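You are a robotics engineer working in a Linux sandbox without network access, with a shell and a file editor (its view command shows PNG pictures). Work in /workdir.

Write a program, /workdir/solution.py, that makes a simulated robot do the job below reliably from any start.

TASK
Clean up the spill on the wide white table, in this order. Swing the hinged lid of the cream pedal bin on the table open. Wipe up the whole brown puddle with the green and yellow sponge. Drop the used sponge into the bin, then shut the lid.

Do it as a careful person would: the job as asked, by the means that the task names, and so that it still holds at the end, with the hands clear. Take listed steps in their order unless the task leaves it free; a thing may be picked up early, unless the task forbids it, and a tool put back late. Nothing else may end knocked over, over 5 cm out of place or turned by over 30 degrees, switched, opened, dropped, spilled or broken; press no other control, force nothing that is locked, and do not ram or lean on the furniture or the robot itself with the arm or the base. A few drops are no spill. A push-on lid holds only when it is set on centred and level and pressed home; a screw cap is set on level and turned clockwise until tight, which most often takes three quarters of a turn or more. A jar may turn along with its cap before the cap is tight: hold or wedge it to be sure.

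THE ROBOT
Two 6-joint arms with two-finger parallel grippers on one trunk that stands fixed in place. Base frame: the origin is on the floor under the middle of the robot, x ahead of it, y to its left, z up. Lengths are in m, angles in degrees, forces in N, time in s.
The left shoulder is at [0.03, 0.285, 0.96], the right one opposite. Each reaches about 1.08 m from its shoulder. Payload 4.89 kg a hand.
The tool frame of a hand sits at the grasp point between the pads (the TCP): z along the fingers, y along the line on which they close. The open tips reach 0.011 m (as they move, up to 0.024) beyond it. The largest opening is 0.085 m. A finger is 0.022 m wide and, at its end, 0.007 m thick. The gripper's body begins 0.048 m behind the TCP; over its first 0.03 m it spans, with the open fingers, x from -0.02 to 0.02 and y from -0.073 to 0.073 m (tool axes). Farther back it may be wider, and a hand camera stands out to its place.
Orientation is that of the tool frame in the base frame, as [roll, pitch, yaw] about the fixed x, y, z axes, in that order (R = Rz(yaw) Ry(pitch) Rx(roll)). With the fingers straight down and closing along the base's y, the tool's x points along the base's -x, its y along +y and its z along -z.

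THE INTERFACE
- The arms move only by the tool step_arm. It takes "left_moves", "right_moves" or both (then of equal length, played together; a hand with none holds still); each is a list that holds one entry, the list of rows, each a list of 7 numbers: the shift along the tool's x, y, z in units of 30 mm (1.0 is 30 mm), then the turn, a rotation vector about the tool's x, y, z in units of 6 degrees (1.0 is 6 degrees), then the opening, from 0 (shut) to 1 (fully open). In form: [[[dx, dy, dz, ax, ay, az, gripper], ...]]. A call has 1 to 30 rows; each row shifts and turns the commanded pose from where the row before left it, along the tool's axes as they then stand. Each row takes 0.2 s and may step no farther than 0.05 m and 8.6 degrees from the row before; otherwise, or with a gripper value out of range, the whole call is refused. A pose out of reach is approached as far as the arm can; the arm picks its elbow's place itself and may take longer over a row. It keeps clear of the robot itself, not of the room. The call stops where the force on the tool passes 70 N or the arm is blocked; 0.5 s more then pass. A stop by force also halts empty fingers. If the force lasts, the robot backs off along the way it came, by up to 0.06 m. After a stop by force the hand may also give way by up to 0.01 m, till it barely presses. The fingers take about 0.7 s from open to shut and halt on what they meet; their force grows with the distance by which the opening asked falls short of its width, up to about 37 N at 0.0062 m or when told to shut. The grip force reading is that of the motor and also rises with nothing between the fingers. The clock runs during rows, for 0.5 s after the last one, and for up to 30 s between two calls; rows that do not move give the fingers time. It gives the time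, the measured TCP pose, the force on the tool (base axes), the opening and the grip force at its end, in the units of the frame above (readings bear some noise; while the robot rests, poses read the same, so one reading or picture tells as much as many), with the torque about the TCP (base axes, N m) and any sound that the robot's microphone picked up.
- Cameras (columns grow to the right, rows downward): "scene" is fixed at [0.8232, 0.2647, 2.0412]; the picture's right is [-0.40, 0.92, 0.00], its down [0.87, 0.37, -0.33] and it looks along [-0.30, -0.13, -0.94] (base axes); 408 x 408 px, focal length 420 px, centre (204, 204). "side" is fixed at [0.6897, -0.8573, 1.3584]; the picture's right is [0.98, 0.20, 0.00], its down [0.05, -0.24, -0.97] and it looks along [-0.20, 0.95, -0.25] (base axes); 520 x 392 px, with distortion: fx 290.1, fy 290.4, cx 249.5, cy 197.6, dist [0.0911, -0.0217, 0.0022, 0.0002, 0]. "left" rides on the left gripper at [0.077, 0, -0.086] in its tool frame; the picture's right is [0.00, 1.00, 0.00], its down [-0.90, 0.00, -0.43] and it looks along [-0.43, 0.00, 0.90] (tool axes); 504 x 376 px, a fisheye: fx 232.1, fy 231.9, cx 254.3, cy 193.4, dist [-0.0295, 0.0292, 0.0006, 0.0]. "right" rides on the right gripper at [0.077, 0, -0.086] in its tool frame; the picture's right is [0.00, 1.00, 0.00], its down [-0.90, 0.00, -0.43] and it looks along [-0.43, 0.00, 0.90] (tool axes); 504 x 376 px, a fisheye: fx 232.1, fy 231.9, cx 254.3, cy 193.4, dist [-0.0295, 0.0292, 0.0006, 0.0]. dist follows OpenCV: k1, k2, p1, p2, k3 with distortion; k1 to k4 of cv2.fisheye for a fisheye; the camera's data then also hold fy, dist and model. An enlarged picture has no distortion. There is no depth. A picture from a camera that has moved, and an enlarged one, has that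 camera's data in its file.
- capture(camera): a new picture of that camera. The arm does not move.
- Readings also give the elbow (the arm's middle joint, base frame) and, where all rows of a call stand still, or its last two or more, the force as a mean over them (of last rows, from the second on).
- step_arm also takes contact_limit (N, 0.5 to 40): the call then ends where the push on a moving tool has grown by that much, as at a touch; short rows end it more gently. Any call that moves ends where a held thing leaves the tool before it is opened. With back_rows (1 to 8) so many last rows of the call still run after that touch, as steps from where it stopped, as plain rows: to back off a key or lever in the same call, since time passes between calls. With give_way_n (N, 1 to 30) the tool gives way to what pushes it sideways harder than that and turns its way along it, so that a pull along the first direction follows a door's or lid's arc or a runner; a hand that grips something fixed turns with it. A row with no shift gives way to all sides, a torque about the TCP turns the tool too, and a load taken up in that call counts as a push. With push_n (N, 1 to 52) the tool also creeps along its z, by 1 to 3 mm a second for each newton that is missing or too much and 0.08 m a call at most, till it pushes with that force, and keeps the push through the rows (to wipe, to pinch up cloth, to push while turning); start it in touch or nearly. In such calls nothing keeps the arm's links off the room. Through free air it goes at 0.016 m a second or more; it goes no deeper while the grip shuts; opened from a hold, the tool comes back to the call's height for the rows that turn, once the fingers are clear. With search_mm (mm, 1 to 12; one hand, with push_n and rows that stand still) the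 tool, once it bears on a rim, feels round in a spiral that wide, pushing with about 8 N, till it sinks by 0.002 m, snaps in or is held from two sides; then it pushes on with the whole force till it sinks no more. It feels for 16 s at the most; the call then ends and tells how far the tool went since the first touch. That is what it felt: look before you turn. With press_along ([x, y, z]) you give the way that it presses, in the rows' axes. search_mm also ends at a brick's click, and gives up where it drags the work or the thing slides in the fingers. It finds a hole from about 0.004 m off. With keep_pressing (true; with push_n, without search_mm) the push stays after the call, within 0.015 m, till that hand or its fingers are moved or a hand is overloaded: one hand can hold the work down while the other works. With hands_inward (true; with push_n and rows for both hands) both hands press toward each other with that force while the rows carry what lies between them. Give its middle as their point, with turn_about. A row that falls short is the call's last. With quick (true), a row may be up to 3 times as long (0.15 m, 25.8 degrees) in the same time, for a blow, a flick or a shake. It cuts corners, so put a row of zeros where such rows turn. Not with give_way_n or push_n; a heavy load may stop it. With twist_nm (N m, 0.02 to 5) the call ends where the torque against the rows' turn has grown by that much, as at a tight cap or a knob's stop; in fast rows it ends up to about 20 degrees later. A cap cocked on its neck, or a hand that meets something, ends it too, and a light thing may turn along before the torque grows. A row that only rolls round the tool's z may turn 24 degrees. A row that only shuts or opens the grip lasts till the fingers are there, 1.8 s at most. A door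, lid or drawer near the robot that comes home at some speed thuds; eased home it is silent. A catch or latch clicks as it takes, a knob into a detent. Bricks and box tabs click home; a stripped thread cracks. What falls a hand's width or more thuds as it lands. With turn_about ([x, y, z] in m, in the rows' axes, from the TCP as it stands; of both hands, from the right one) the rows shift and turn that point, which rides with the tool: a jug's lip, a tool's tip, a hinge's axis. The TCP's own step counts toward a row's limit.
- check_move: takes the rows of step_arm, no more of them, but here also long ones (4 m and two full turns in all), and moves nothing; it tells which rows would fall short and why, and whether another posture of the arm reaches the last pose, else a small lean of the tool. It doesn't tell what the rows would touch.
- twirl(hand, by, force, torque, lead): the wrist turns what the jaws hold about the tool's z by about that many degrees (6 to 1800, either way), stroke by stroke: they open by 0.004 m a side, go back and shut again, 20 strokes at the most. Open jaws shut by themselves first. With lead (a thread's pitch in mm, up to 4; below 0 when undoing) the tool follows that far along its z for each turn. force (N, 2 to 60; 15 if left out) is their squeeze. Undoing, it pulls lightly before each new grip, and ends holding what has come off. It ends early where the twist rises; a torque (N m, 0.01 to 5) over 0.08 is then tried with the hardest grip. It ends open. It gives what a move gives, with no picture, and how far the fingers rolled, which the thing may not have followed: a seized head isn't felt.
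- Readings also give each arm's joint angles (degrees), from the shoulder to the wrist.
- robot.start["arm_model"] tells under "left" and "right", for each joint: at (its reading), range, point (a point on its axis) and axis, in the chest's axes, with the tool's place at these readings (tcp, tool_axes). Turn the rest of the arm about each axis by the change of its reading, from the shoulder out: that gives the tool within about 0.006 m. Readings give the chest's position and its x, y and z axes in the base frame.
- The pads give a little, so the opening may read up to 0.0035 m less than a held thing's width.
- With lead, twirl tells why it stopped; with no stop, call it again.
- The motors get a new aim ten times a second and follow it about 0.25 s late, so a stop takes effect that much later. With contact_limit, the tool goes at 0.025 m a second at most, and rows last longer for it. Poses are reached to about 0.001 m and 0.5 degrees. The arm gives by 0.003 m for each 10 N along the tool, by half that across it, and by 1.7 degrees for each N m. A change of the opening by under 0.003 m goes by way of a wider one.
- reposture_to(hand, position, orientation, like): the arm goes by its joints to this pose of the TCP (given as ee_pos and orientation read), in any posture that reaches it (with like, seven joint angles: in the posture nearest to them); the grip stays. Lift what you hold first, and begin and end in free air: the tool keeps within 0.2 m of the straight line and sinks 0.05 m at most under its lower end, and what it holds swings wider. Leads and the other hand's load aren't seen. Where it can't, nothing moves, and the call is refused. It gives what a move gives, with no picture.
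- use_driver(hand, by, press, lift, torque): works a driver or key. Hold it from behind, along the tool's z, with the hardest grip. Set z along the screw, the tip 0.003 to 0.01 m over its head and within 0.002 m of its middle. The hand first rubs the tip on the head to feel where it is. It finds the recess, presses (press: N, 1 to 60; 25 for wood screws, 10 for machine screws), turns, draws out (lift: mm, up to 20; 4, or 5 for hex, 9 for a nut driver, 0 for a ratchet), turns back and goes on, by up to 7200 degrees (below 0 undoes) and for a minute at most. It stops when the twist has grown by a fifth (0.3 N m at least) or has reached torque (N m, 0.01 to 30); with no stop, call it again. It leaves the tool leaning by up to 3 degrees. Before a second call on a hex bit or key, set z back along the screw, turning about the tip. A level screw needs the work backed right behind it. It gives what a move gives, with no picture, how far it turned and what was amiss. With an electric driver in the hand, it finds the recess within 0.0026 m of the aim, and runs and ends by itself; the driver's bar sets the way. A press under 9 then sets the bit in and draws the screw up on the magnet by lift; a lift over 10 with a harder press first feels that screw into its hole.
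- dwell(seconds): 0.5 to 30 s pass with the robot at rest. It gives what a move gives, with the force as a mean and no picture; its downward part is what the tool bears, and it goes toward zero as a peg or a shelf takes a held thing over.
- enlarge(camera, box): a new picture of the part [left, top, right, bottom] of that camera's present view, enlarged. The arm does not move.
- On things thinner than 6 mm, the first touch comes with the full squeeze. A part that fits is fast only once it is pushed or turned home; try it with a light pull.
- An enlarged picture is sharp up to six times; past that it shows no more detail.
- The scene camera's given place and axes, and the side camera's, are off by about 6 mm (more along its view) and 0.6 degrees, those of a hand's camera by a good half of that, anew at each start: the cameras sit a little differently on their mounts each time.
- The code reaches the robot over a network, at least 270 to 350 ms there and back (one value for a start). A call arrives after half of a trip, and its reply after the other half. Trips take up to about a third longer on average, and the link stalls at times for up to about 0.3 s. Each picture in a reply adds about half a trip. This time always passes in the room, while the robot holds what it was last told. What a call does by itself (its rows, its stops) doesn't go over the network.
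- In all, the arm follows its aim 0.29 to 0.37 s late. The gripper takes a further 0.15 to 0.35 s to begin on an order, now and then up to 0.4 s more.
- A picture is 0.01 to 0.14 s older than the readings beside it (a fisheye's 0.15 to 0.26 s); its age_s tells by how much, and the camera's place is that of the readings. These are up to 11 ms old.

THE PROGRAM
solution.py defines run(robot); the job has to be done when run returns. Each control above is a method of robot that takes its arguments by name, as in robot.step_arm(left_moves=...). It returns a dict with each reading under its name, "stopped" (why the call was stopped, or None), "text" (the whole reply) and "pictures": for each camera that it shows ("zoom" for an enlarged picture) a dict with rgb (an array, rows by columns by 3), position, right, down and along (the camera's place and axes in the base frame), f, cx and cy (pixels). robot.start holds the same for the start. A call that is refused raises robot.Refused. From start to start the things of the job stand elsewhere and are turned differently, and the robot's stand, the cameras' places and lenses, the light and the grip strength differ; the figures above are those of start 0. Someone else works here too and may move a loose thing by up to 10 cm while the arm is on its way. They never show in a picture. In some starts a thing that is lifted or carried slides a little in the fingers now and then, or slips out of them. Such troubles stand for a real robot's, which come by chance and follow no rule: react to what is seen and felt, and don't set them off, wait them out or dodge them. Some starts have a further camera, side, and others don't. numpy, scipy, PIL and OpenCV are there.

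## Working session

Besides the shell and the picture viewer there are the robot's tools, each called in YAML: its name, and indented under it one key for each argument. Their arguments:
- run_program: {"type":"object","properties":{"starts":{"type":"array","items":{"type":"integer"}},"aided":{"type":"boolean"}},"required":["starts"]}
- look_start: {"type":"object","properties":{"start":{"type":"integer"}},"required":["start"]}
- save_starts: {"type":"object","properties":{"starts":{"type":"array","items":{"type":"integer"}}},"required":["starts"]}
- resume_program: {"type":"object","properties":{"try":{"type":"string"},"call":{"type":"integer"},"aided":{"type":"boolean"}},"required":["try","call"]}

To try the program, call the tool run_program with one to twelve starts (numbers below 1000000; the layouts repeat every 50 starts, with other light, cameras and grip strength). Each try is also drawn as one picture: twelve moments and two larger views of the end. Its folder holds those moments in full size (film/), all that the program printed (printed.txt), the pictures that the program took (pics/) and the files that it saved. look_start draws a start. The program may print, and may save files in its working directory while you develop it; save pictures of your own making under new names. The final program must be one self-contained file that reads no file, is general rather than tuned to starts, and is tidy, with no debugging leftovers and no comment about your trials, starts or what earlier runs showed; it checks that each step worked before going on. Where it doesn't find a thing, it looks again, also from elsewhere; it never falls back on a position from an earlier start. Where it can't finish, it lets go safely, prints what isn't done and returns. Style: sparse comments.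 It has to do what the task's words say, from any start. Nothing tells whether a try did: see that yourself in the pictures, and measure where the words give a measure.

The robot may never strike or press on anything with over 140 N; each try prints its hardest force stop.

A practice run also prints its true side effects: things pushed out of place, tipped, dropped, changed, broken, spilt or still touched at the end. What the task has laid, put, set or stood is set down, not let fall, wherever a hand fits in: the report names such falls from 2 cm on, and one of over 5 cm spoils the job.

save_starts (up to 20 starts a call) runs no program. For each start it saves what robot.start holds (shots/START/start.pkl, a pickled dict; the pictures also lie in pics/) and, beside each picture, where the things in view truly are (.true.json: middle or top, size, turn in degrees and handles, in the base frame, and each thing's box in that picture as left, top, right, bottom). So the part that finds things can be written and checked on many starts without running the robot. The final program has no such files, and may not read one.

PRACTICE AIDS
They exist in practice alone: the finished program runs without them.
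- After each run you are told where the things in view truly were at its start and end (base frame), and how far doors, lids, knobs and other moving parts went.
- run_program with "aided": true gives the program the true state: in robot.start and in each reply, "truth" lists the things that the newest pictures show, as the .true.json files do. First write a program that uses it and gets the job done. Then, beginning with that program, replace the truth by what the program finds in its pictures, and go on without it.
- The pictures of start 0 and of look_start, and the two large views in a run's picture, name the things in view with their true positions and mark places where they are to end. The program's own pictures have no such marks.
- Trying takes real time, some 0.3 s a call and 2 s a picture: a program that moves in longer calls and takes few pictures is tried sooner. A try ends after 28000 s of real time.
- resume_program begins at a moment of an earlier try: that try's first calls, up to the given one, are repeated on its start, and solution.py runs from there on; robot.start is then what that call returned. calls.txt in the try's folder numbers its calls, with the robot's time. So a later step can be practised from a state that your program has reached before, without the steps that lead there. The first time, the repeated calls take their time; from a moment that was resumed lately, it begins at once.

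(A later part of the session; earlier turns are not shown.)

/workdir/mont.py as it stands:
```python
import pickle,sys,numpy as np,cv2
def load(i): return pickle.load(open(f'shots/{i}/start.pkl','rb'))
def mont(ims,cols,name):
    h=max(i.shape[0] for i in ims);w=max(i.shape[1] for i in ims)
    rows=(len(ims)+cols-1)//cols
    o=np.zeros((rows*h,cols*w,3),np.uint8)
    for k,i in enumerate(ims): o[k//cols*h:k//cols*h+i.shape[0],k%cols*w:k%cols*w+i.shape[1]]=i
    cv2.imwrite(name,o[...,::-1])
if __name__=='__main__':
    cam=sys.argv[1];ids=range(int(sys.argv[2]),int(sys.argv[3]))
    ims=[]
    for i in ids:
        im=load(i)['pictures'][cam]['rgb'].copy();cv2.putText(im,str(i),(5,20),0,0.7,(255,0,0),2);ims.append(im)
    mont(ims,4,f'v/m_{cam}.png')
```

View /workdir/v/m_scene.png

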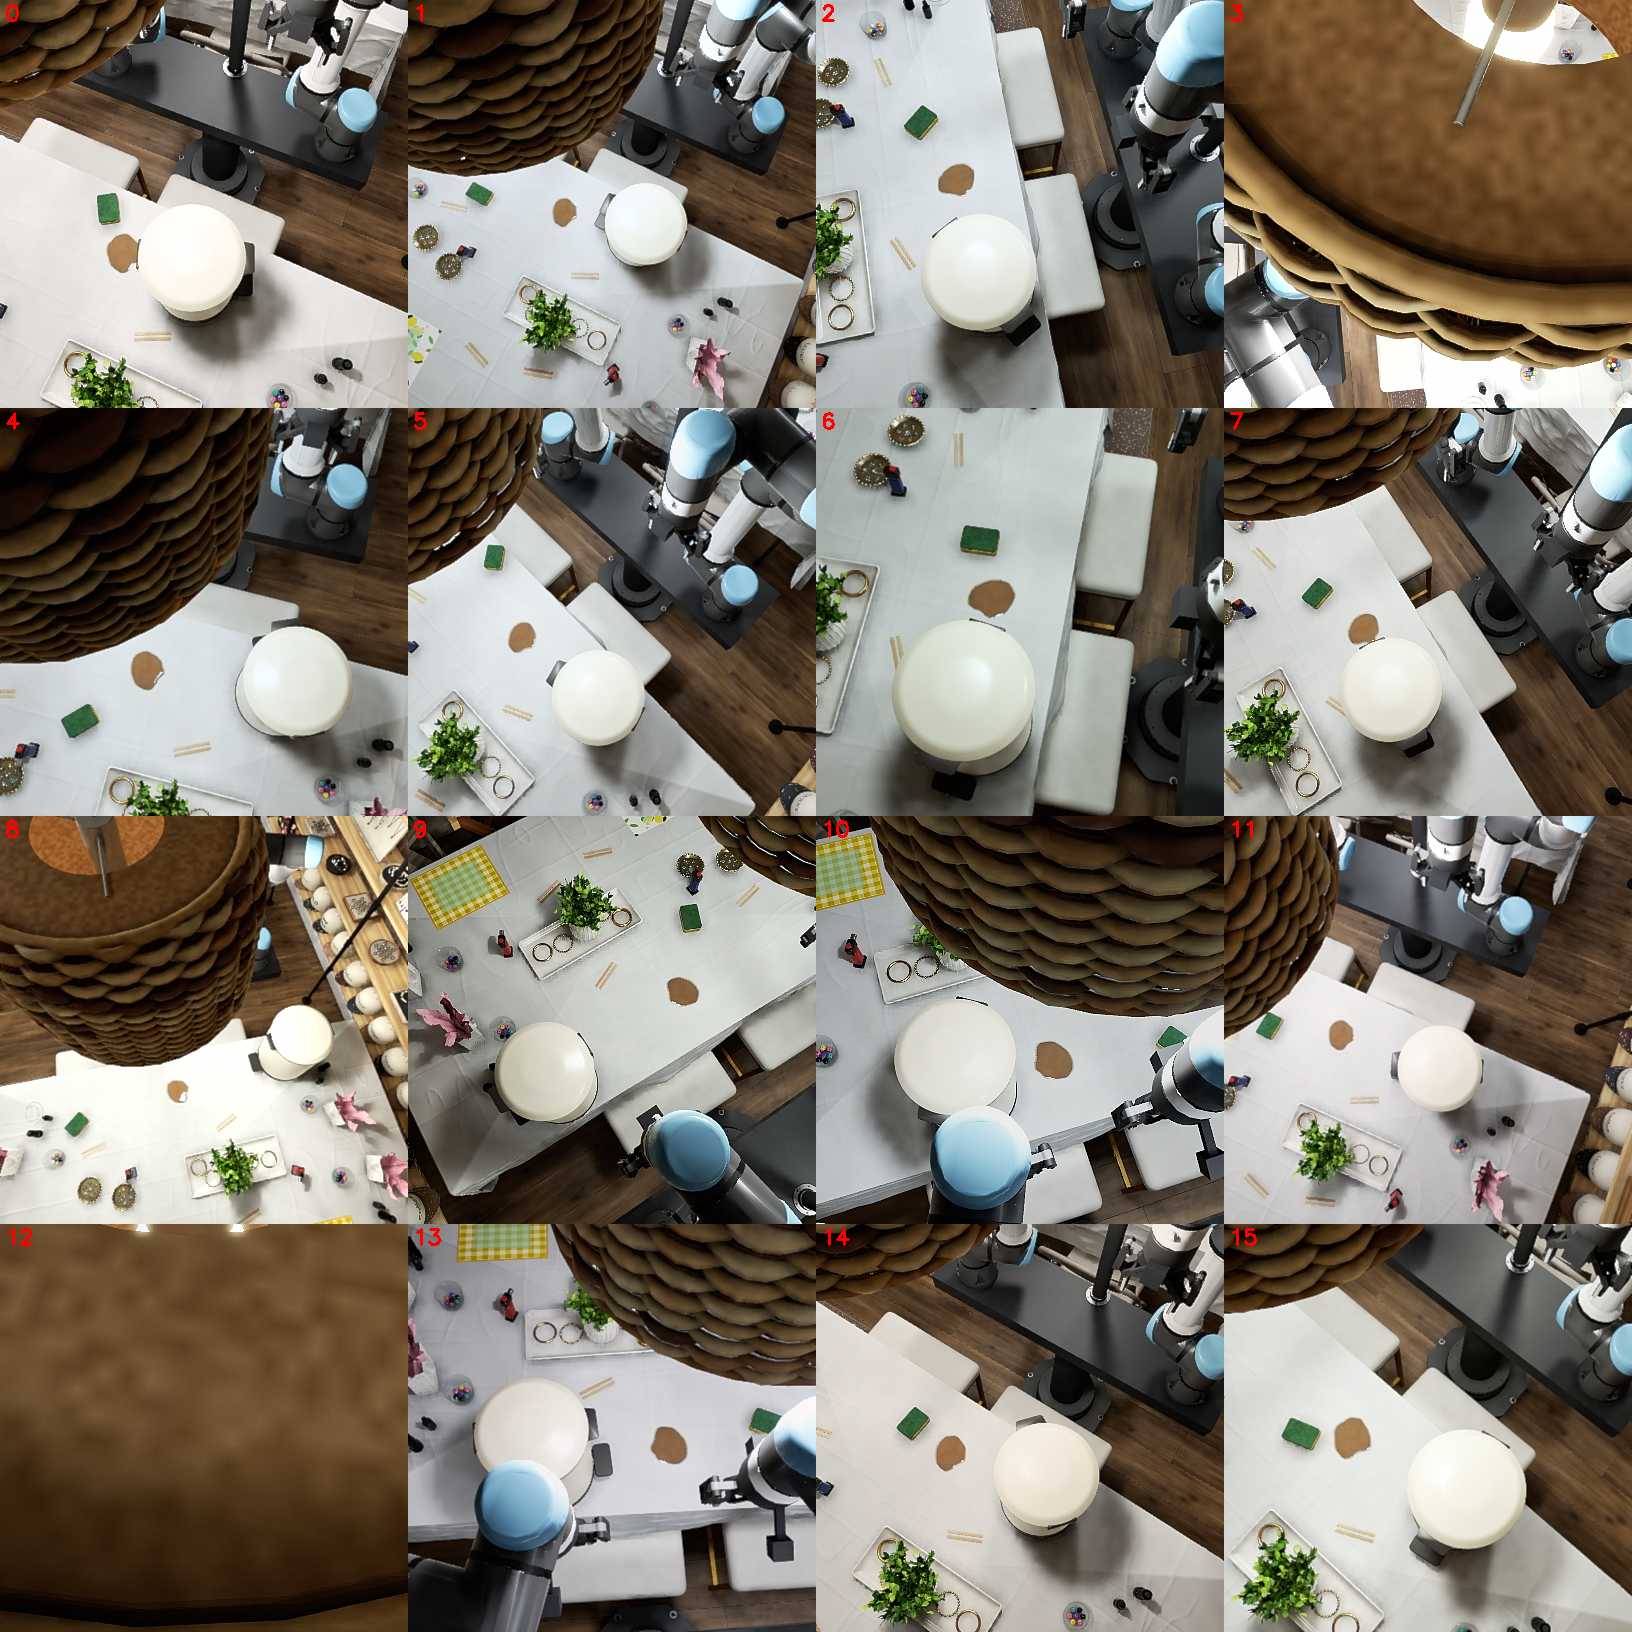

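View /workdir/v/m_side.png

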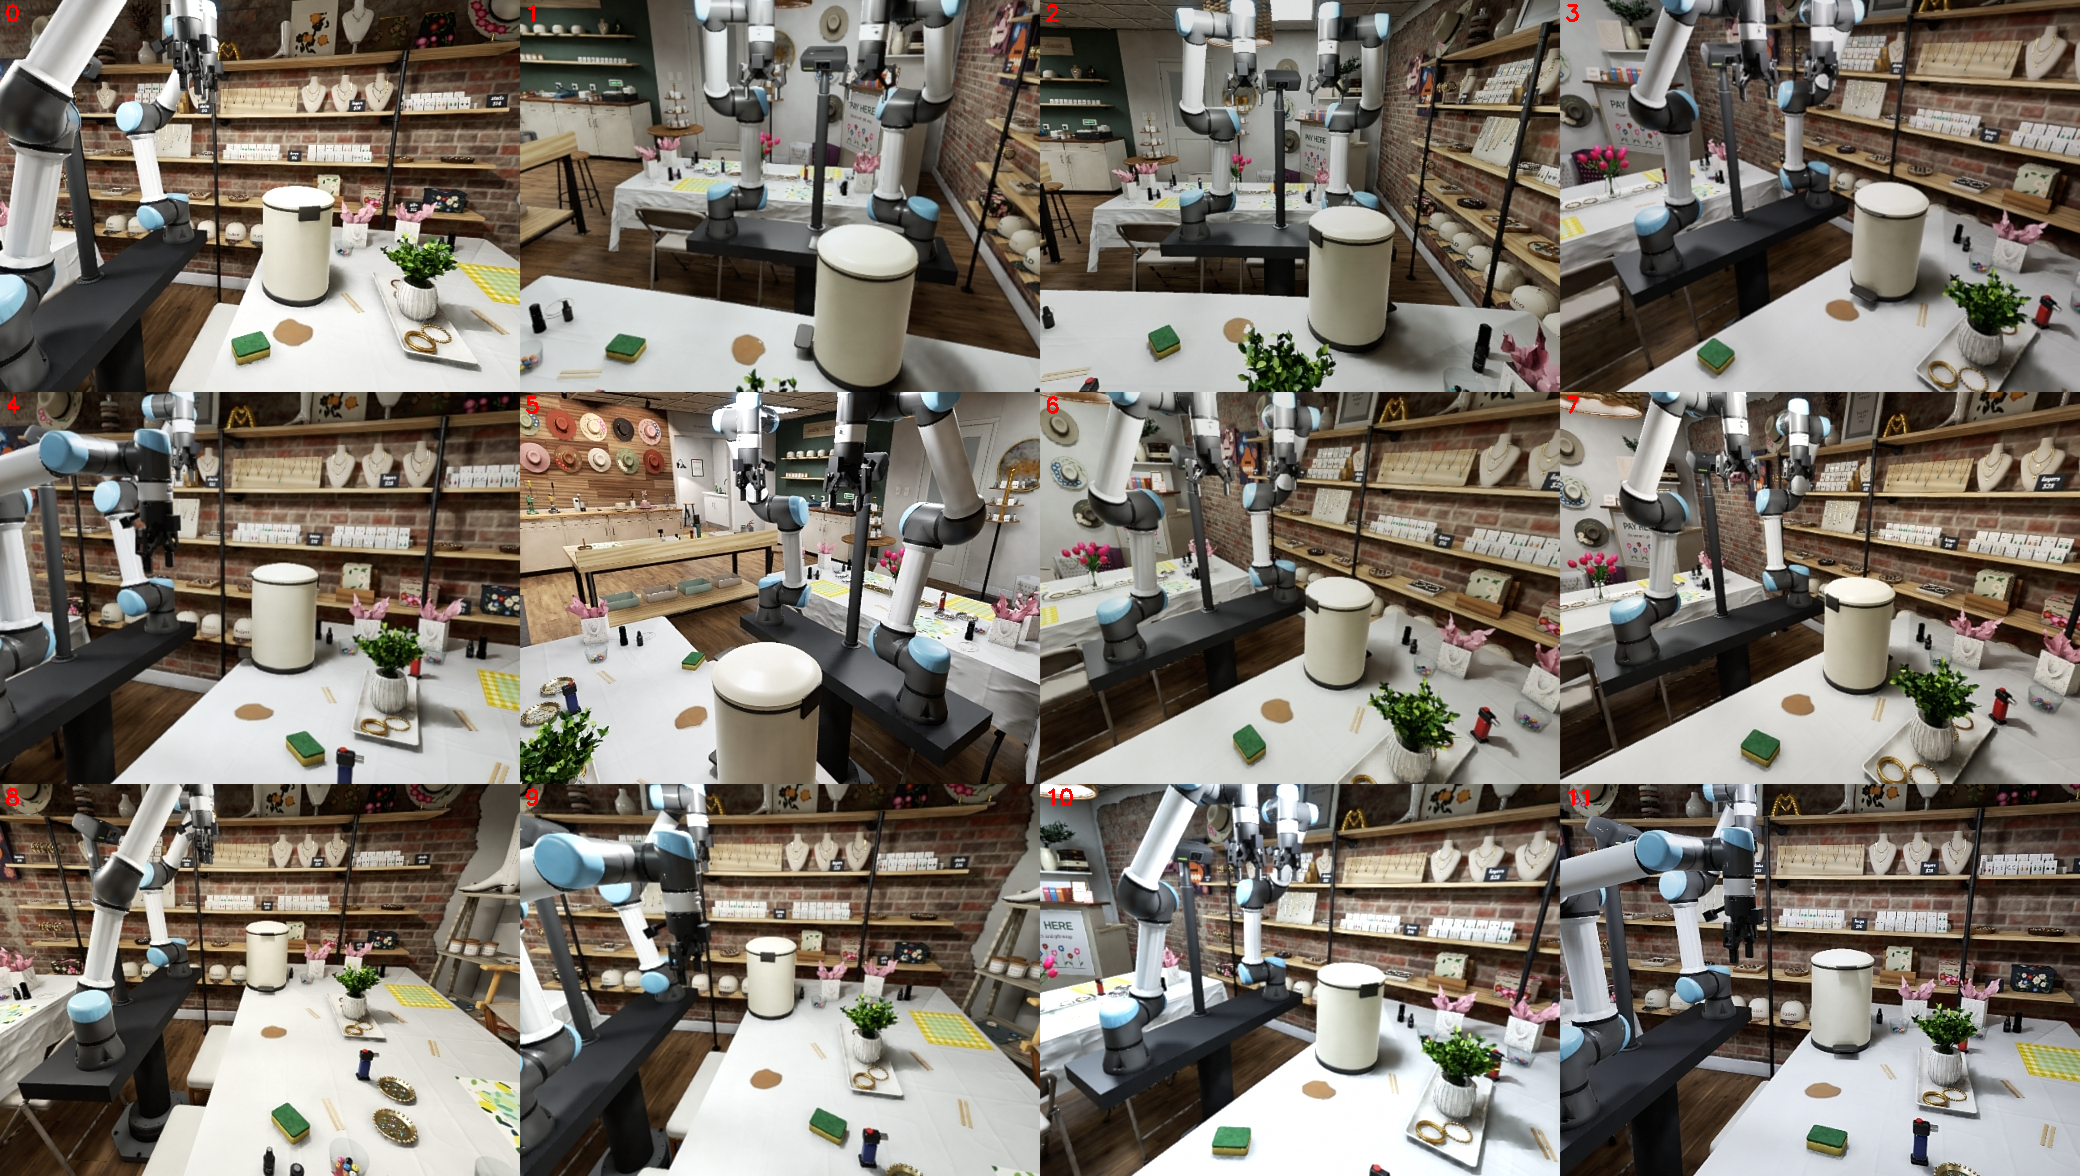

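View /workdir/v/m_right.png

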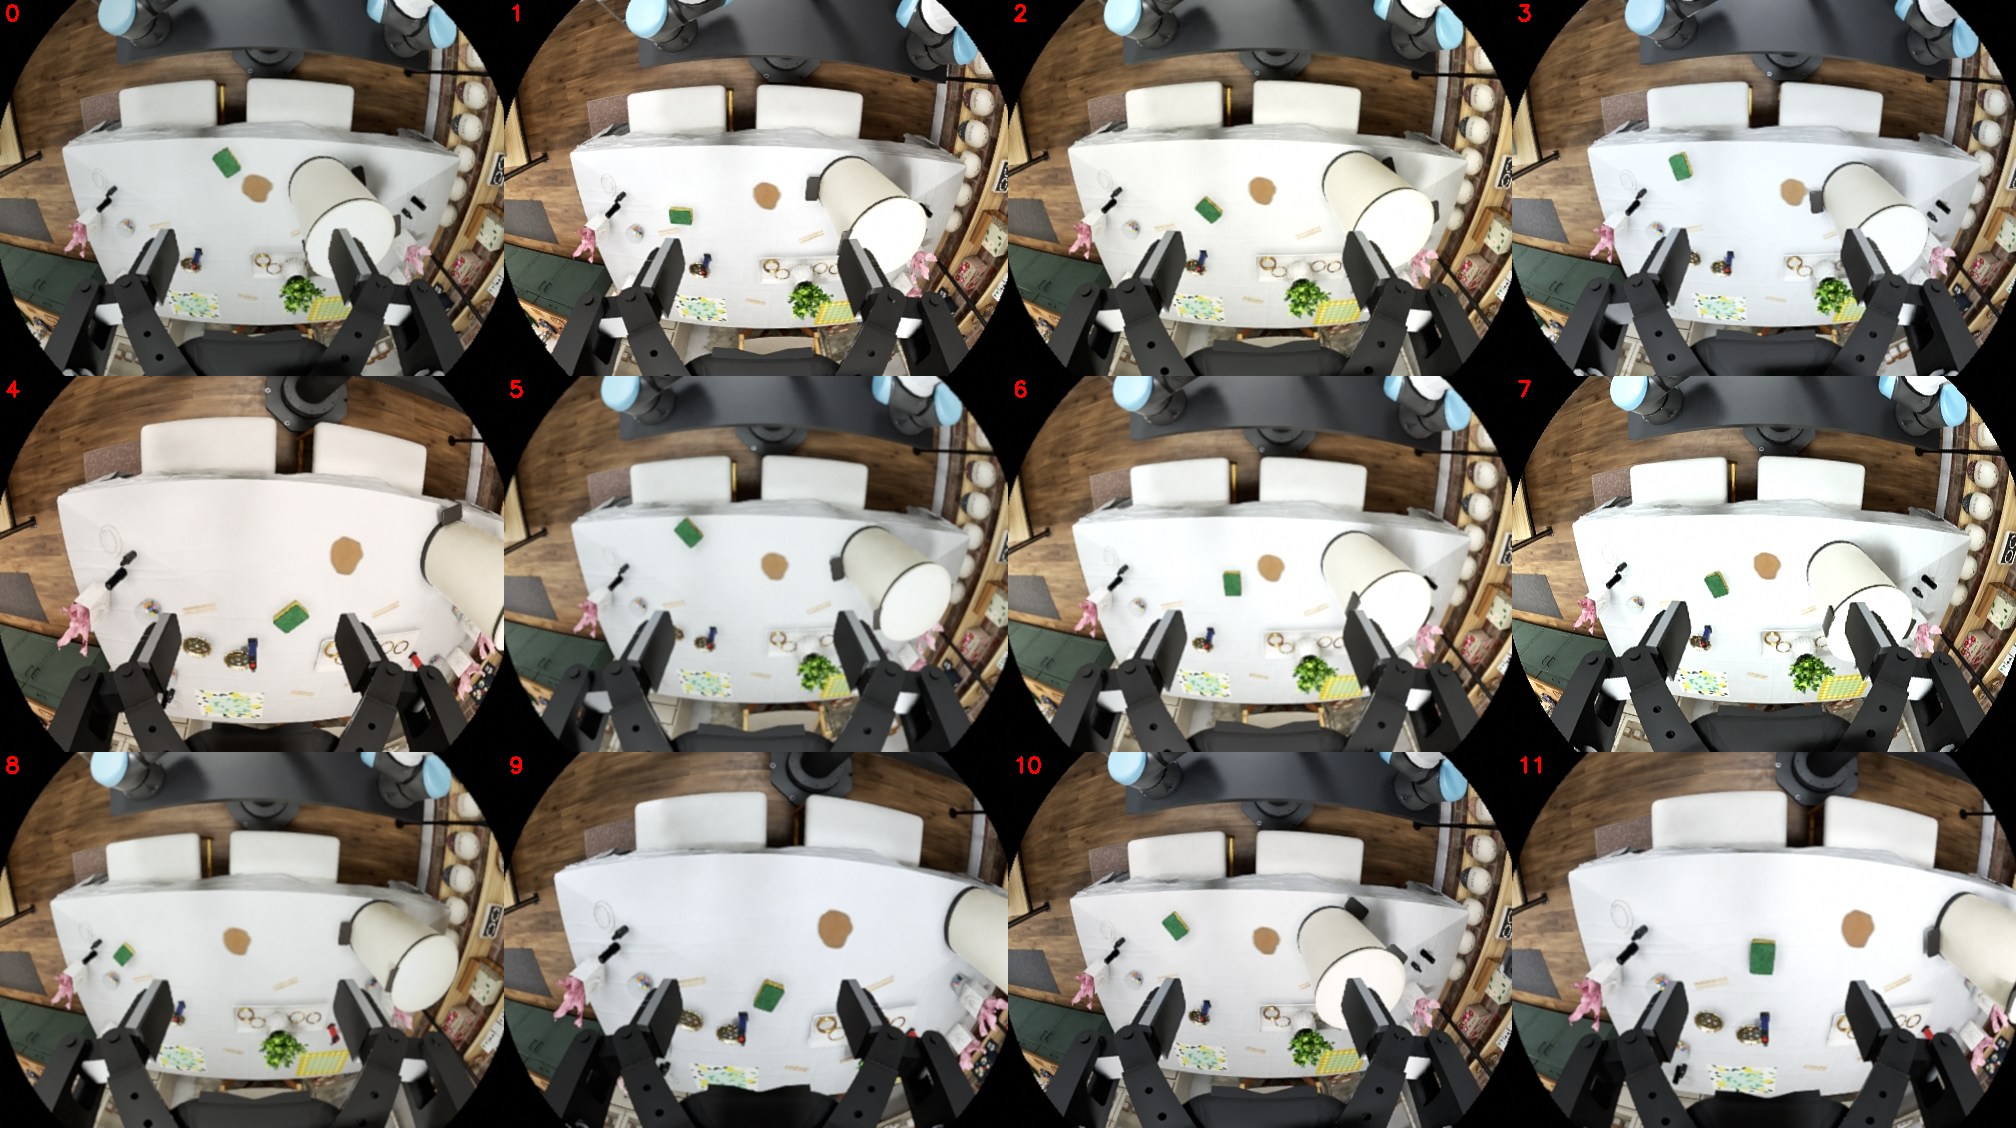

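```bash
cd /workdir; python3 - <<'E'
import pickle,numpy as np
for i in range(40):
    s=pickle.load(open(f'shots/{i}/start.pkl','rb'))
    p=s['pictures']
    print(i,s['left_ee_pos'],s['right_ee_pos'],s['left_orientation'],s['right_orientation'],s['chest position'][2],p['left']['rgb'].shape[:2],p['left']['f'],p['left'].get('model'),p['right']['f'], p['scene']['position'])
E
```

```text
0 [0.3149, 0.2271, 1.4447] [0.3785, -0.0847, 1.4443] [-180.0, 0.0, -180.0] [180.0, 0.0, -180.0] 0.9599 (376, 504) 232.1 fisheye 232.1 [0.8232 0.2647 2.0412]
1 [0.3545, 0.1576, 1.4446] [0.3565, -0.1538, 1.445] [-180.0, 0.0, 180.0] [179.9, 0.1, -180.0] 0.96 (376, 504) 232.1 fisheye 232.1 [0.8039 0.1536 2.1488]
2 [0.3307, 0.2032, 1.445] [0.3806, -0.0751, 1.4444] [-180.0, 0.0, 180.0] [-180.0, 0.0, -180.0] 0.9602 (376, 504) 232.1 fisheye 232.1 [0.5549 0.4372 2.1094]
3 [0.3594, 0.146, 1.4448] [0.3661, -0.1284, 1.4446] [-180.0, 0.0, -180.0] [-180.0, 0.0, -180.0] 0.96 (376, 504) 232.1 fisheye 232.1 [ 0.5277 -0.1409  2.1921]
4 [0.2912, 0.2566, 1.4443] [0.5129, -0.282, 1.2295] [180.0, 0.0, 180.0] [-180.0, 0.0, 180.0] 0.96 (376, 504) 232.1 fisheye 232.1 [0.7993 0.2007 2.1639]
5 [0.2955, 0.2513, 1.4448] [0.3769, -0.092, 1.4445] [-180.0, 0.0, -180.0] [-180.0, 0.0, -180.0] 0.96 (376, 504) 232.1 fisheye 232.1 [0.6217 0.4058 2.1489]
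6 [0.3273, 0.2088, 1.4447] [0.3725, -0.1077, 1.4444] [-180.0, 0.0, 180.0] [-180.0, 0.0, 180.0] 0.96 (376, 504) 232.1 fisheye 232.1 [0.4995 0.4307 2.0557]
7 [0.3217, 0.2168, 1.4447] [0.3795, -0.0806, 1.4446] [-180.0, 0.0, 180.0] [-180.0, 0.0, 180.0] 0.96 (376, 504) 232.1 fisheye 232.1 [0.6624 0.3409 2.0794]
8 [0.3357, 0.1944, 1.4446] [0.3821, -0.0674, 1.4443] [-180.0, 0.0, -180.0] [-180.0, 0.0, -180.0] 0.9599 (376, 504) 232.1 fisheye 232.1 [ 0.9256 -0.0611  2.2869]
9 [0.3371, 0.3335, 1.4447] [0.5129, -0.282, 1.2295] [180.0, 0.0, 180.0] [180.0, 0.0, 180.0] 0.96 (376, 504) 232.1 fisheye 232.1 [0.386  0.3886 2.1615]
10 [0.3611, 0.1423, 1.4448] [0.3774, -0.0898, 1.4444] [-180.0, 0.0, 180.0] [-180.0, 0.0, -180.0] 0.9599 (376, 504) 232.1 fisheye 232.1 [0.3093 0.1226 2.1322]
11 [0.3053, 0.2393, 1.4682] [0.5126, -0.282, 1.2294] [-180.0, 0.0, -180.0] [180.0, 0.0, 180.0] 0.9601 (376, 504) 232.1 fisheye 232.1 [0.6876 0.3505 2.1695]
12 [0.345, 0.1777, 1.4447] [0.3587, -0.1482, 1.4444] [180.0, 0.0, 180.0] [-180.0, 0.0, 180.0] 0.96 (376, 504) 232.1 fisheye 232.1 [ 0.6295 -0.2292  2.1227]
13 [0.3402, 0.1869, 1.4447] [0.3789, -0.0833, 1.4445] [-180.0, 0.0, -180.0] [-180.0, 0.0, -180.0] 0.96 (376, 504) 232.1 fisheye 232.1 [0.2621 0.117  2.1483]
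14 [0.3304, 0.2039, 1.445] [0.357, -0.1527, 1.4448] [-180.0, 0.0, -180.0] [179.9, 0.1, -180.0] 0.96 (376, 504) 232.1 fisheye 232.1 [0.8388 0.2594 2.0702]
15 [0.2974, 0.2492, 1.4445] [0.3788, -0.0842, 1.4445] [180.0, 0.0, 180.0] [180.0, 0.0, 180.0] 0.9602 (376, 504) 232.1 fisheye 232.1 [0.7658 0.3474 2.103 ]
16 [0.3291, 0.2057, 1.4447] [0.3661, -0.1287, 1.4445] [180.0, 0.0, 180.0] [-180.0, 0.0, -180.0] 0.9599 (376, 504) 232.1 fisheye 232.1 [0.864  0.1228 2.175 ]
17 [0.3335, 0.1981, 1.4449] [0.3767, -0.0921, 1.4443] [-180.0, 0.0, 180.0] [-180.0, 0.0, -180.0] 0.9601 (376, 504) 232.1 fisheye 232.1 [ 0.527  -0.0775  2.1629]
18 [0.3209, 0.218, 1.4447] [0.5126, -0.2822, 1.2294] [179.9, 0.1, 179.9] [180.0, 0.0, 180.0] 0.9602 (376, 504) 232.1 fisheye 232.1 [0.6259 0.2808 2.1275]
19 [0.2927, 0.255, 1.4447] [0.3809, -0.0731, 1.4444] [180.0, 0.0, 180.0] [-180.0, 0.0, 180.0] 0.9602 (376, 504) 232.1 fisheye 232.1 [1.0123 0.0675 2.1806]
20 [0.3428, 0.1819, 1.4449] [0.3772, -0.09, 1.4443] [-180.0, 0.0, -180.0] [-180.0, 0.0, 180.0] 0.9599 (376, 504) 232.1 fisheye 232.1 [ 0.4944 -0.0809  2.0934]
21 [0.333, 0.1994, 1.4733] [0.38, -0.0781, 1.4444] [-180.0, 0.0, 180.0] [-180.0, 0.0, 180.0] 0.9599 (376, 504) 232.1 fisheye 232.1 [0.8227 0.1933 2.1774]
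22 [0.3199, 0.2195, 1.4446] [0.3803, -0.0761, 1.4445] [180.0, 0.0, 180.0] [180.0, 0.0, -180.0] 0.9601 (376, 504) 232.1 fisheye 232.1 [0.8627 0.2681 2.149 ]
23 [0.3145, 0.2273, 1.4448] [0.3798, -0.081, 1.4446] [180.0, 0.0, 180.0] [-180.0, 0.0, -180.0] 0.9599 (376, 504) 232.1 fisheye 232.1 [0.5642 0.4203 2.1761]
24 [0.3635, 0.1357, 1.4444] [0.3632, -0.1362, 1.4446] [-180.0, 0.0, -180.0] [-180.0, 0.0, -180.0] 0.9601 (376, 504) 232.1 fisheye 232.1 [0.5447 0.2679 2.0961]
25 [0.3118, 0.2312, 1.4448] [0.3657, -0.1291, 1.4658] [180.0, 0.0, -180.0] [-180.0, 0.0, -180.0] 0.96 (376, 504) 232.1 fisheye 232.1 [0.7765 0.1543 2.1685]
26 [0.3493, 0.169, 1.4446] [0.3691, -0.1194, 1.4443] [-180.0, 0.0, -180.0] [180.0, 0.0, 180.0] 0.9601 (376, 504) 232.1 fisheye 232.1 [ 0.9636 -0.0994  2.1994]
27 [0.3691, 0.1197, 1.4444] [0.3556, -0.1547, 1.4446] [180.0, 0.0, 180.0] [180.0, 0.0, 180.0] 0.96 (376, 504) 232.1 fisheye 232.1 [ 0.6526 -0.096   2.1299]
28 [0.3044, 0.2406, 1.4647] [0.3741, -0.1029, 1.4444] [-180.0, 0.0, 180.0] [180.0, 0.0, 180.0] 0.96 (376, 504) 232.1 fisheye 232.1 [0.4404 0.0335 2.2531]
29 [0.3408, 0.185, 1.4448] [0.3637, -0.1355, 1.4445] [-180.0, 0.0, 180.0] [-180.0, 0.0, -180.0] 0.9599 (376, 504) 232.1 fisheye 232.1 [0.3191 0.2345 2.1024]
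30 [0.3102, 0.233, 1.4447] [0.3846, -0.0503, 1.4445] [-180.0, 0.0, -180.0] [180.0, 0.0, -180.0] 0.9602 (376, 504) 232.1 fisheye 232.1 [0.6196 0.3693 2.1351]
31 [0.3387, 0.1889, 1.4448] [0.3762, -0.0946, 1.4445] [180.0, 0.0, 180.0] [180.0, 0.0, -180.0] 0.9601 (376, 504) 232.1 fisheye 232.1 [0.6781 0.3869 2.1125]
32 [0.3271, 0.209, 1.4446] [0.3745, -0.1007, 1.4445] [180.0, 0.0, -180.0] [180.0, 0.0, -180.0] 0.9598 (376, 504) 232.1 fisheye 232.1 [0.9552 0.0235 2.22  ]
33 [0.3284, 0.2068, 1.4448] [0.3828, -0.0638, 1.4444] [180.0, 0.0, 180.0] [180.0, 0.0, -180.0] 0.9601 (376, 504) 232.1 fisheye 232.1 [ 0.4788 -0.0602  2.1864]
34 [0.326, 0.3445, 1.4445] [0.5129, -0.2819, 1.2296] [-180.0, 0.0, 180.0] [180.0, 0.0, 180.0] 0.9601 (376, 504) 232.1 fisheye 232.1 [0.2922 0.0804 2.2039]
35 [0.3468, 0.1738, 1.4448] [0.3718, -0.1108, 1.4443] [180.0, 0.0, 180.0] [180.0, 0.0, 180.0] 0.96 (376, 504) 232.1 fisheye 232.1 [0.6268 0.3281 2.135 ]
36 [0.3524, 0.1624, 1.4446] [0.3558, -0.1547, 1.4445] [-180.0, 0.0, -180.0] [180.0, 0.0, 180.0] 0.9598 (376, 504) 232.1 fisheye 232.1 [0.7357 0.2745 2.1065]
37 [0.2907, 0.2571, 1.4448] [0.3824, -0.0653, 1.4444] [180.0, 0.0, 180.0] [180.0, 0.0, 180.0] 0.96 (376, 504) 232.1 fisheye 232.1 [0.8389 0.2368 2.1907]
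38 [0.3387, 0.189, 1.4447] [0.3755, -0.0972, 1.4443] [180.0, 0.0, 180.0] [180.0, 0.0, -180.0] 0.96 (376, 504) 232.1 fisheye 232.1 [0.8169 0.1929 2.1219]
39 [0.3438, 0.18, 1.4449] [0.3764, -0.0947, 1.4446] [180.0, 0.0, 180.0] [180.0, 0.0, -180.0] 0.96 (376, 504) 232.1 fisheye 232.1 [0.7813 0.3567 2.118 ]
```

```bash
cd /workdir; cat > lib0.py <<'E'
import numpy as np, cv2, pickle
from scipy.spatial.transform import Rotation as Rot

def unit(v):
    v=np.asarray(v,float); return v/np.linalg.norm(v)
def frame(z,y):
    z=unit(z); y=np.asarray(y,float); y=unit(y-z*(y@z)); return np.column_stack([np.cross(y,z),y,z])
def rot(ax,deg): return Rot.from_rotvec(unit(ax)*np.radians(deg)).as_matrix()
def project(cam,P):
    d=np.asarray(P,float)-cam['position']
    x,y,z=d@cam['right'],d@cam['down'],d@cam['along']
    if cam.get('model')=='fisheye':
        r=np.hypot(x,y)+1e-12; t=np.arctan2(r,z); k=cam['dist']
        s=t*(1+k[0]*t**2+k[1]*t**4+k[2]*t**6+k[3]*t**8)/r
        a,b=x*s,y*s
    else:
        a,b=x/z,y/z
        if cam.get('model')=='radial':
            k1,k2,p1,p2,k3=cam['dist']; r2=a*a+b*b; g=1+k1*r2+k2*r2**2+k3*r2**3
            a,b=a*g+2*p1*a*b+p2*(r2+2*a*a), b*g+p1*(r2+2*b*b)+2*p2*a*b
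    return np.stack([cam['f']*a+cam['cx'],cam.get('fy',cam['f'])*b+cam['cy']],-1)
class Bot:
    def __init__(s,robot):
        s.r=robot; s.last=robot.start; s.grip={h:min(1,s.last[h+'_opening']/0.085) for h in('left','right')}
    def pose(s,h):
        return np.array(s.last[h+'_ee_pos']),Rot.from_euler('xyz',s.last[h+'_orientation'],degrees=True).as_matrix()
    def rows(s,h,poses,step=0.04,turn=7.5,grip=None):
        p,R=s.pose(h); out=[]
        if grip is not None: s.grip[h]=grip
        for p1,R1 in poses:
            p1=np.asarray(p1,float)
            w=Rot.from_matrix(R.T@R1).as_rotvec()
            n=max(1,int(np.ceil(max(np.linalg.norm(p1-p)/step,np.degrees(np.linalg.norm(w))/turn))))
            dp=(p1-p)/n; dR=Rot.from_rotvec(w/n).as_matrix()
            for i in range(n):
                out.append([*(R.T@dp/0.03),*(np.degrees(w/n)/6),s.grip[h]]); R=R@dR
            p=p1;R=R1
        return [[float(v) for v in r] for r in out]
    def send(s,h,rows,**kw):
        for i in range(0,len(rows),30):
            s.last=s.r.step_arm(**{h+'_moves':[rows[i:i+30]]},**kw)
            if s.last['stopped']: print('STOP',s.last['stopped']); break
        return s.last
    def move(s,h,poses,step=0.04,turn=7.5,grip=None,**kw):
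        return s.send(h,s.rows(h,poses,step,turn,grip),**kw)
    def show(s,h,tag=''):
        l=s.last; print(tag,'t',l['t'],*[(k,l[h+'_'+k]) for k in('ee_pos','orientation','ft_force','moment','opening','grip_force','joint angles')],l['stopped'])
    def cap(s,c):
        r=s.r.capture(camera=c); s.truth=r.get('truth'); return r['pictures'][c]
    def zoom(s,c,box):
        r=s.r.enlarge(camera=c,box=[int(b) for b in box]); return r['pictures']['zoom']
def thing(tr,name):
    if isinstance(tr,dict): tr=tr['things']
    return [t for t in tr if t['name']==name][0]
E
cat > e1.py <<'E'
def run(robot):
    b=Bot(robot)
    print(robot.start['truth'])
    lid=thing(robot.start['truth'],'pedal bin lid')
    c=np.array(lid['centre']);h=np.array(lid['handles'][0]);d=unit((h-c)*[1,1,0]);t=np.cross([0,0,1],d)
    R=frame([0,0,-1],t*np.sign(t[1]))
    r=b.move('left',[(h+[0,0,0.12]+d*0.0,R)]); print(r['text'],list(r['pictures']))
    cam=b.cap('left'); u=project(cam,h); z=b.zoom('left',[u[0]-70,u[1]-50,u[0]+70,u[1]+50]); print({k:v for k,v in z.items() if k!='rgb'},z['rgb'].shape)
    R2=frame(-d*0.5+[0,0,-0.87],t*np.sign(t[1]))
    r=b.move('left',[(h+[0,0,0.12]+d*0.12,R2),(h+[0,0,0.0]+d*0.12,R2)]); b.show('left')
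    cam=b.cap('left'); u=project(cam,h); z=b.zoom('left',[u[0]-70,u[1]-50,u[0]+70,u[1]+50])
    for cn in('side',):
        cam=robot.start['pictures'][cn]; u=project(cam,c); b.zoom(cn,[u[0]-50,u[1]-35,u[0]+50,u[1]+35])
    cam=b.cap('right'); u=project(cam,c); z=b.zoom('right',[u[0]-60,u[1]-45,u[0]+60,u[1]+45])
E
cat lib0.py e1.py > solution.py
```

```text
(no output)
```

run_program:
  starts: [37]
  aided: true

```text
start 37: the program ran to its end; ended at 9 s after 9 calls; force stops 0; side effects: sponge was laid on the spill, not wiped over it; picture: runs/003_start37/film.png
truly, at the start (base frame, m): pedal bin lid middle [0.654, 0.374, 1.108], turned to -0.0 degrees (shut 0.0, open 94.0); sponge middle [0.902, -0.25, 0.761]; pedal bin middle [0.655, 0.374, 0.917], turned -81.0 degrees
truly, at the end (base frame, m): pedal bin lid middle [0.654, 0.374, 1.108], turned to -0.0 degrees (shut 0.0, open 94.0); sponge middle [0.902, -0.25, 0.761]; pedal bin middle [0.655, 0.374, 0.917], turned -81.0 degrees; pedal middle [0.507, 0.351, 0.784], turned to -0.0 degrees (shut 0.0, open 6.0)
truly, parts that move: pedal bin lid turns from 0 (shut) to 94 (open) degrees: -0 at the start, -0 to -0 on the way, -0 at the end; pedal turns from 0 (shut) to 6 (open) degrees: -0 at the start, -0 to -0 on the way, -0 at the end
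[{'name': 'pedal bin lid', 'centre': [0.654, 0.374, 1.108], 'handles': [[0.52, 0.353, 1.096]], 'moves': 'turns', 'axis': [-0.15, 0.99, 0.0], 'pivot': [0.779, 0.393, 1.094], 'now': -0.0, 'shut_open': [0.0, 94.0]}, {'name': 'sponge', 'centre': [0.902, -0.25, 0.761], 'corners': [[0.864, -0.212, 0.762], [0.852, -0.271, 0.748], [0.94, -0.288, 0.748], [0.952, -0.229, 0.748]], 'top_z': 0.777}, {'name': 'pedal bin', 'centre': [0.655, 0.374, 0.917], 'size': [0.25, 0.25, 0.345], 'yaw': -81.0, 'tilt': 0, 'foot_top_z': [0.745, 1.09]}]
t: 2.7
left_ee_pos: [0.5202, 0.3541, 1.2159]
left_orientation: [180.0, -0.4, -171.4]
left_ft_force: [0.0, -0.7, -0.4]
left_moment: [-0.01, 0.0, -0.02]
left_opening: 0.0852
left_grip_force: 0.1
left_joint angles: [-8.6, -5.1, 0.0, 84.0, 78.6, 90.0, 0.0]
left_elbow: [0.0233, 0.406, 1.3837]
right_ee_pos: [0.3822, -0.0653, 1.4445]
right_orientation: [180.0, 0.0, 180.0]
right_ft_force: [-0.5, 0.1, -0.3]
right_moment: [0.0, 0.0, 0.04]
right_opening: 0.0853
right_grip_force: 0.1
right_joint angles: [31.5, 19.6, 0.0, 14.1, 33.7, 90.0, 31.5]
right_elbow: [0.178, -0.3401, 1.3609]
left joints allow a turn about the tool's z of: [170.0, -170.0]
chest position: [0.0, -0.0001, 0.96]
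chest axes: [[1.0, 0.0, 0.0001], [0.0, 1.0, 0.0], [-0.0001, 0.0, 1.0]] []
{'position': array([0.4444, 0.3423, 1.302 ]), 'right': array([-0.1505,  0.9886,  0.001 ]), 'down': array([0.8931, 0.1355, 0.429 ]), 'along': array([ 0.4239,  0.0655, -0.9033]), 'f': 780.0, 'cx': 256.8, 'cy': 327.0, 'age_s': 0.237} (504, 504, 3)
 t 6.5 ('ee_pos', [0.4018, 0.3339, 1.0954]) ('orientation', [179.7, 30.4, -171.0]) ('ft_force', [0.2, 0.3, -0.7]) ('moment', [-0.01, 0.01, -0.01]) ('opening', 0.0852) ('grip_force', 0.1) ('joint angles', [-7.4, -39.7, 0.0, 134.6, 125.3, 91.1, 1.3]) None
```

```bash
cd /workdir; ls runs/003_start37 runs/003_start37/*/; cat runs/003_start37/calls.txt | cut -c1-200; cat > mp.py <<'E'
import sys,glob,cv2
from mont import mont
fs=sys.argv[3:]
sc=float(sys.argv[2])
mont([cv2.resize(cv2.imread(f)[...,::-1],None,fx=sc,fy=sc,interpolation=cv2.INTER_AREA) for f in fs],int(sys.argv[1]),'v/m.png')
E
python3 mp.py 3 1 $(ls runs/003_start37/pics/*.png | grep -v 000_)
```

```text
runs/003_start37:
calls.txt
film
film.png
pics
printed.txt
solution.py

runs/003_start37/film/:
00_0s.png
01_0s.png
02_0s.png
03_6s.png
04_6s.png
05_6s.png
06_6s.png
07_6s.png
08_6s.png
09_9s.png
10_9s.png
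11_9s.png

runs/003_start37/pics/:
000_left.json
000_left.png
000_right.json
000_right.png
000_scene.json
000_scene.png
000_side.json
000_side.png
002_left.json
002_left.png
003_zoom.json
003_zoom.png
006_left.json
006_left.png
007_zoom.json
007_zoom.png
008_zoom.json
008_zoom.png
009_right.json
009_right.png
010_zoom.json
010_zoom.png
1 2.7 s step_arm
2 3.0 s capture
3 3.6 s enlarge
4 6.5 s step_arm
5 6.8 s capture
6 7.4 s enlarge
7 7.9 s enlarge
8 8.5 s capture
9 9.1 s enlarge
```

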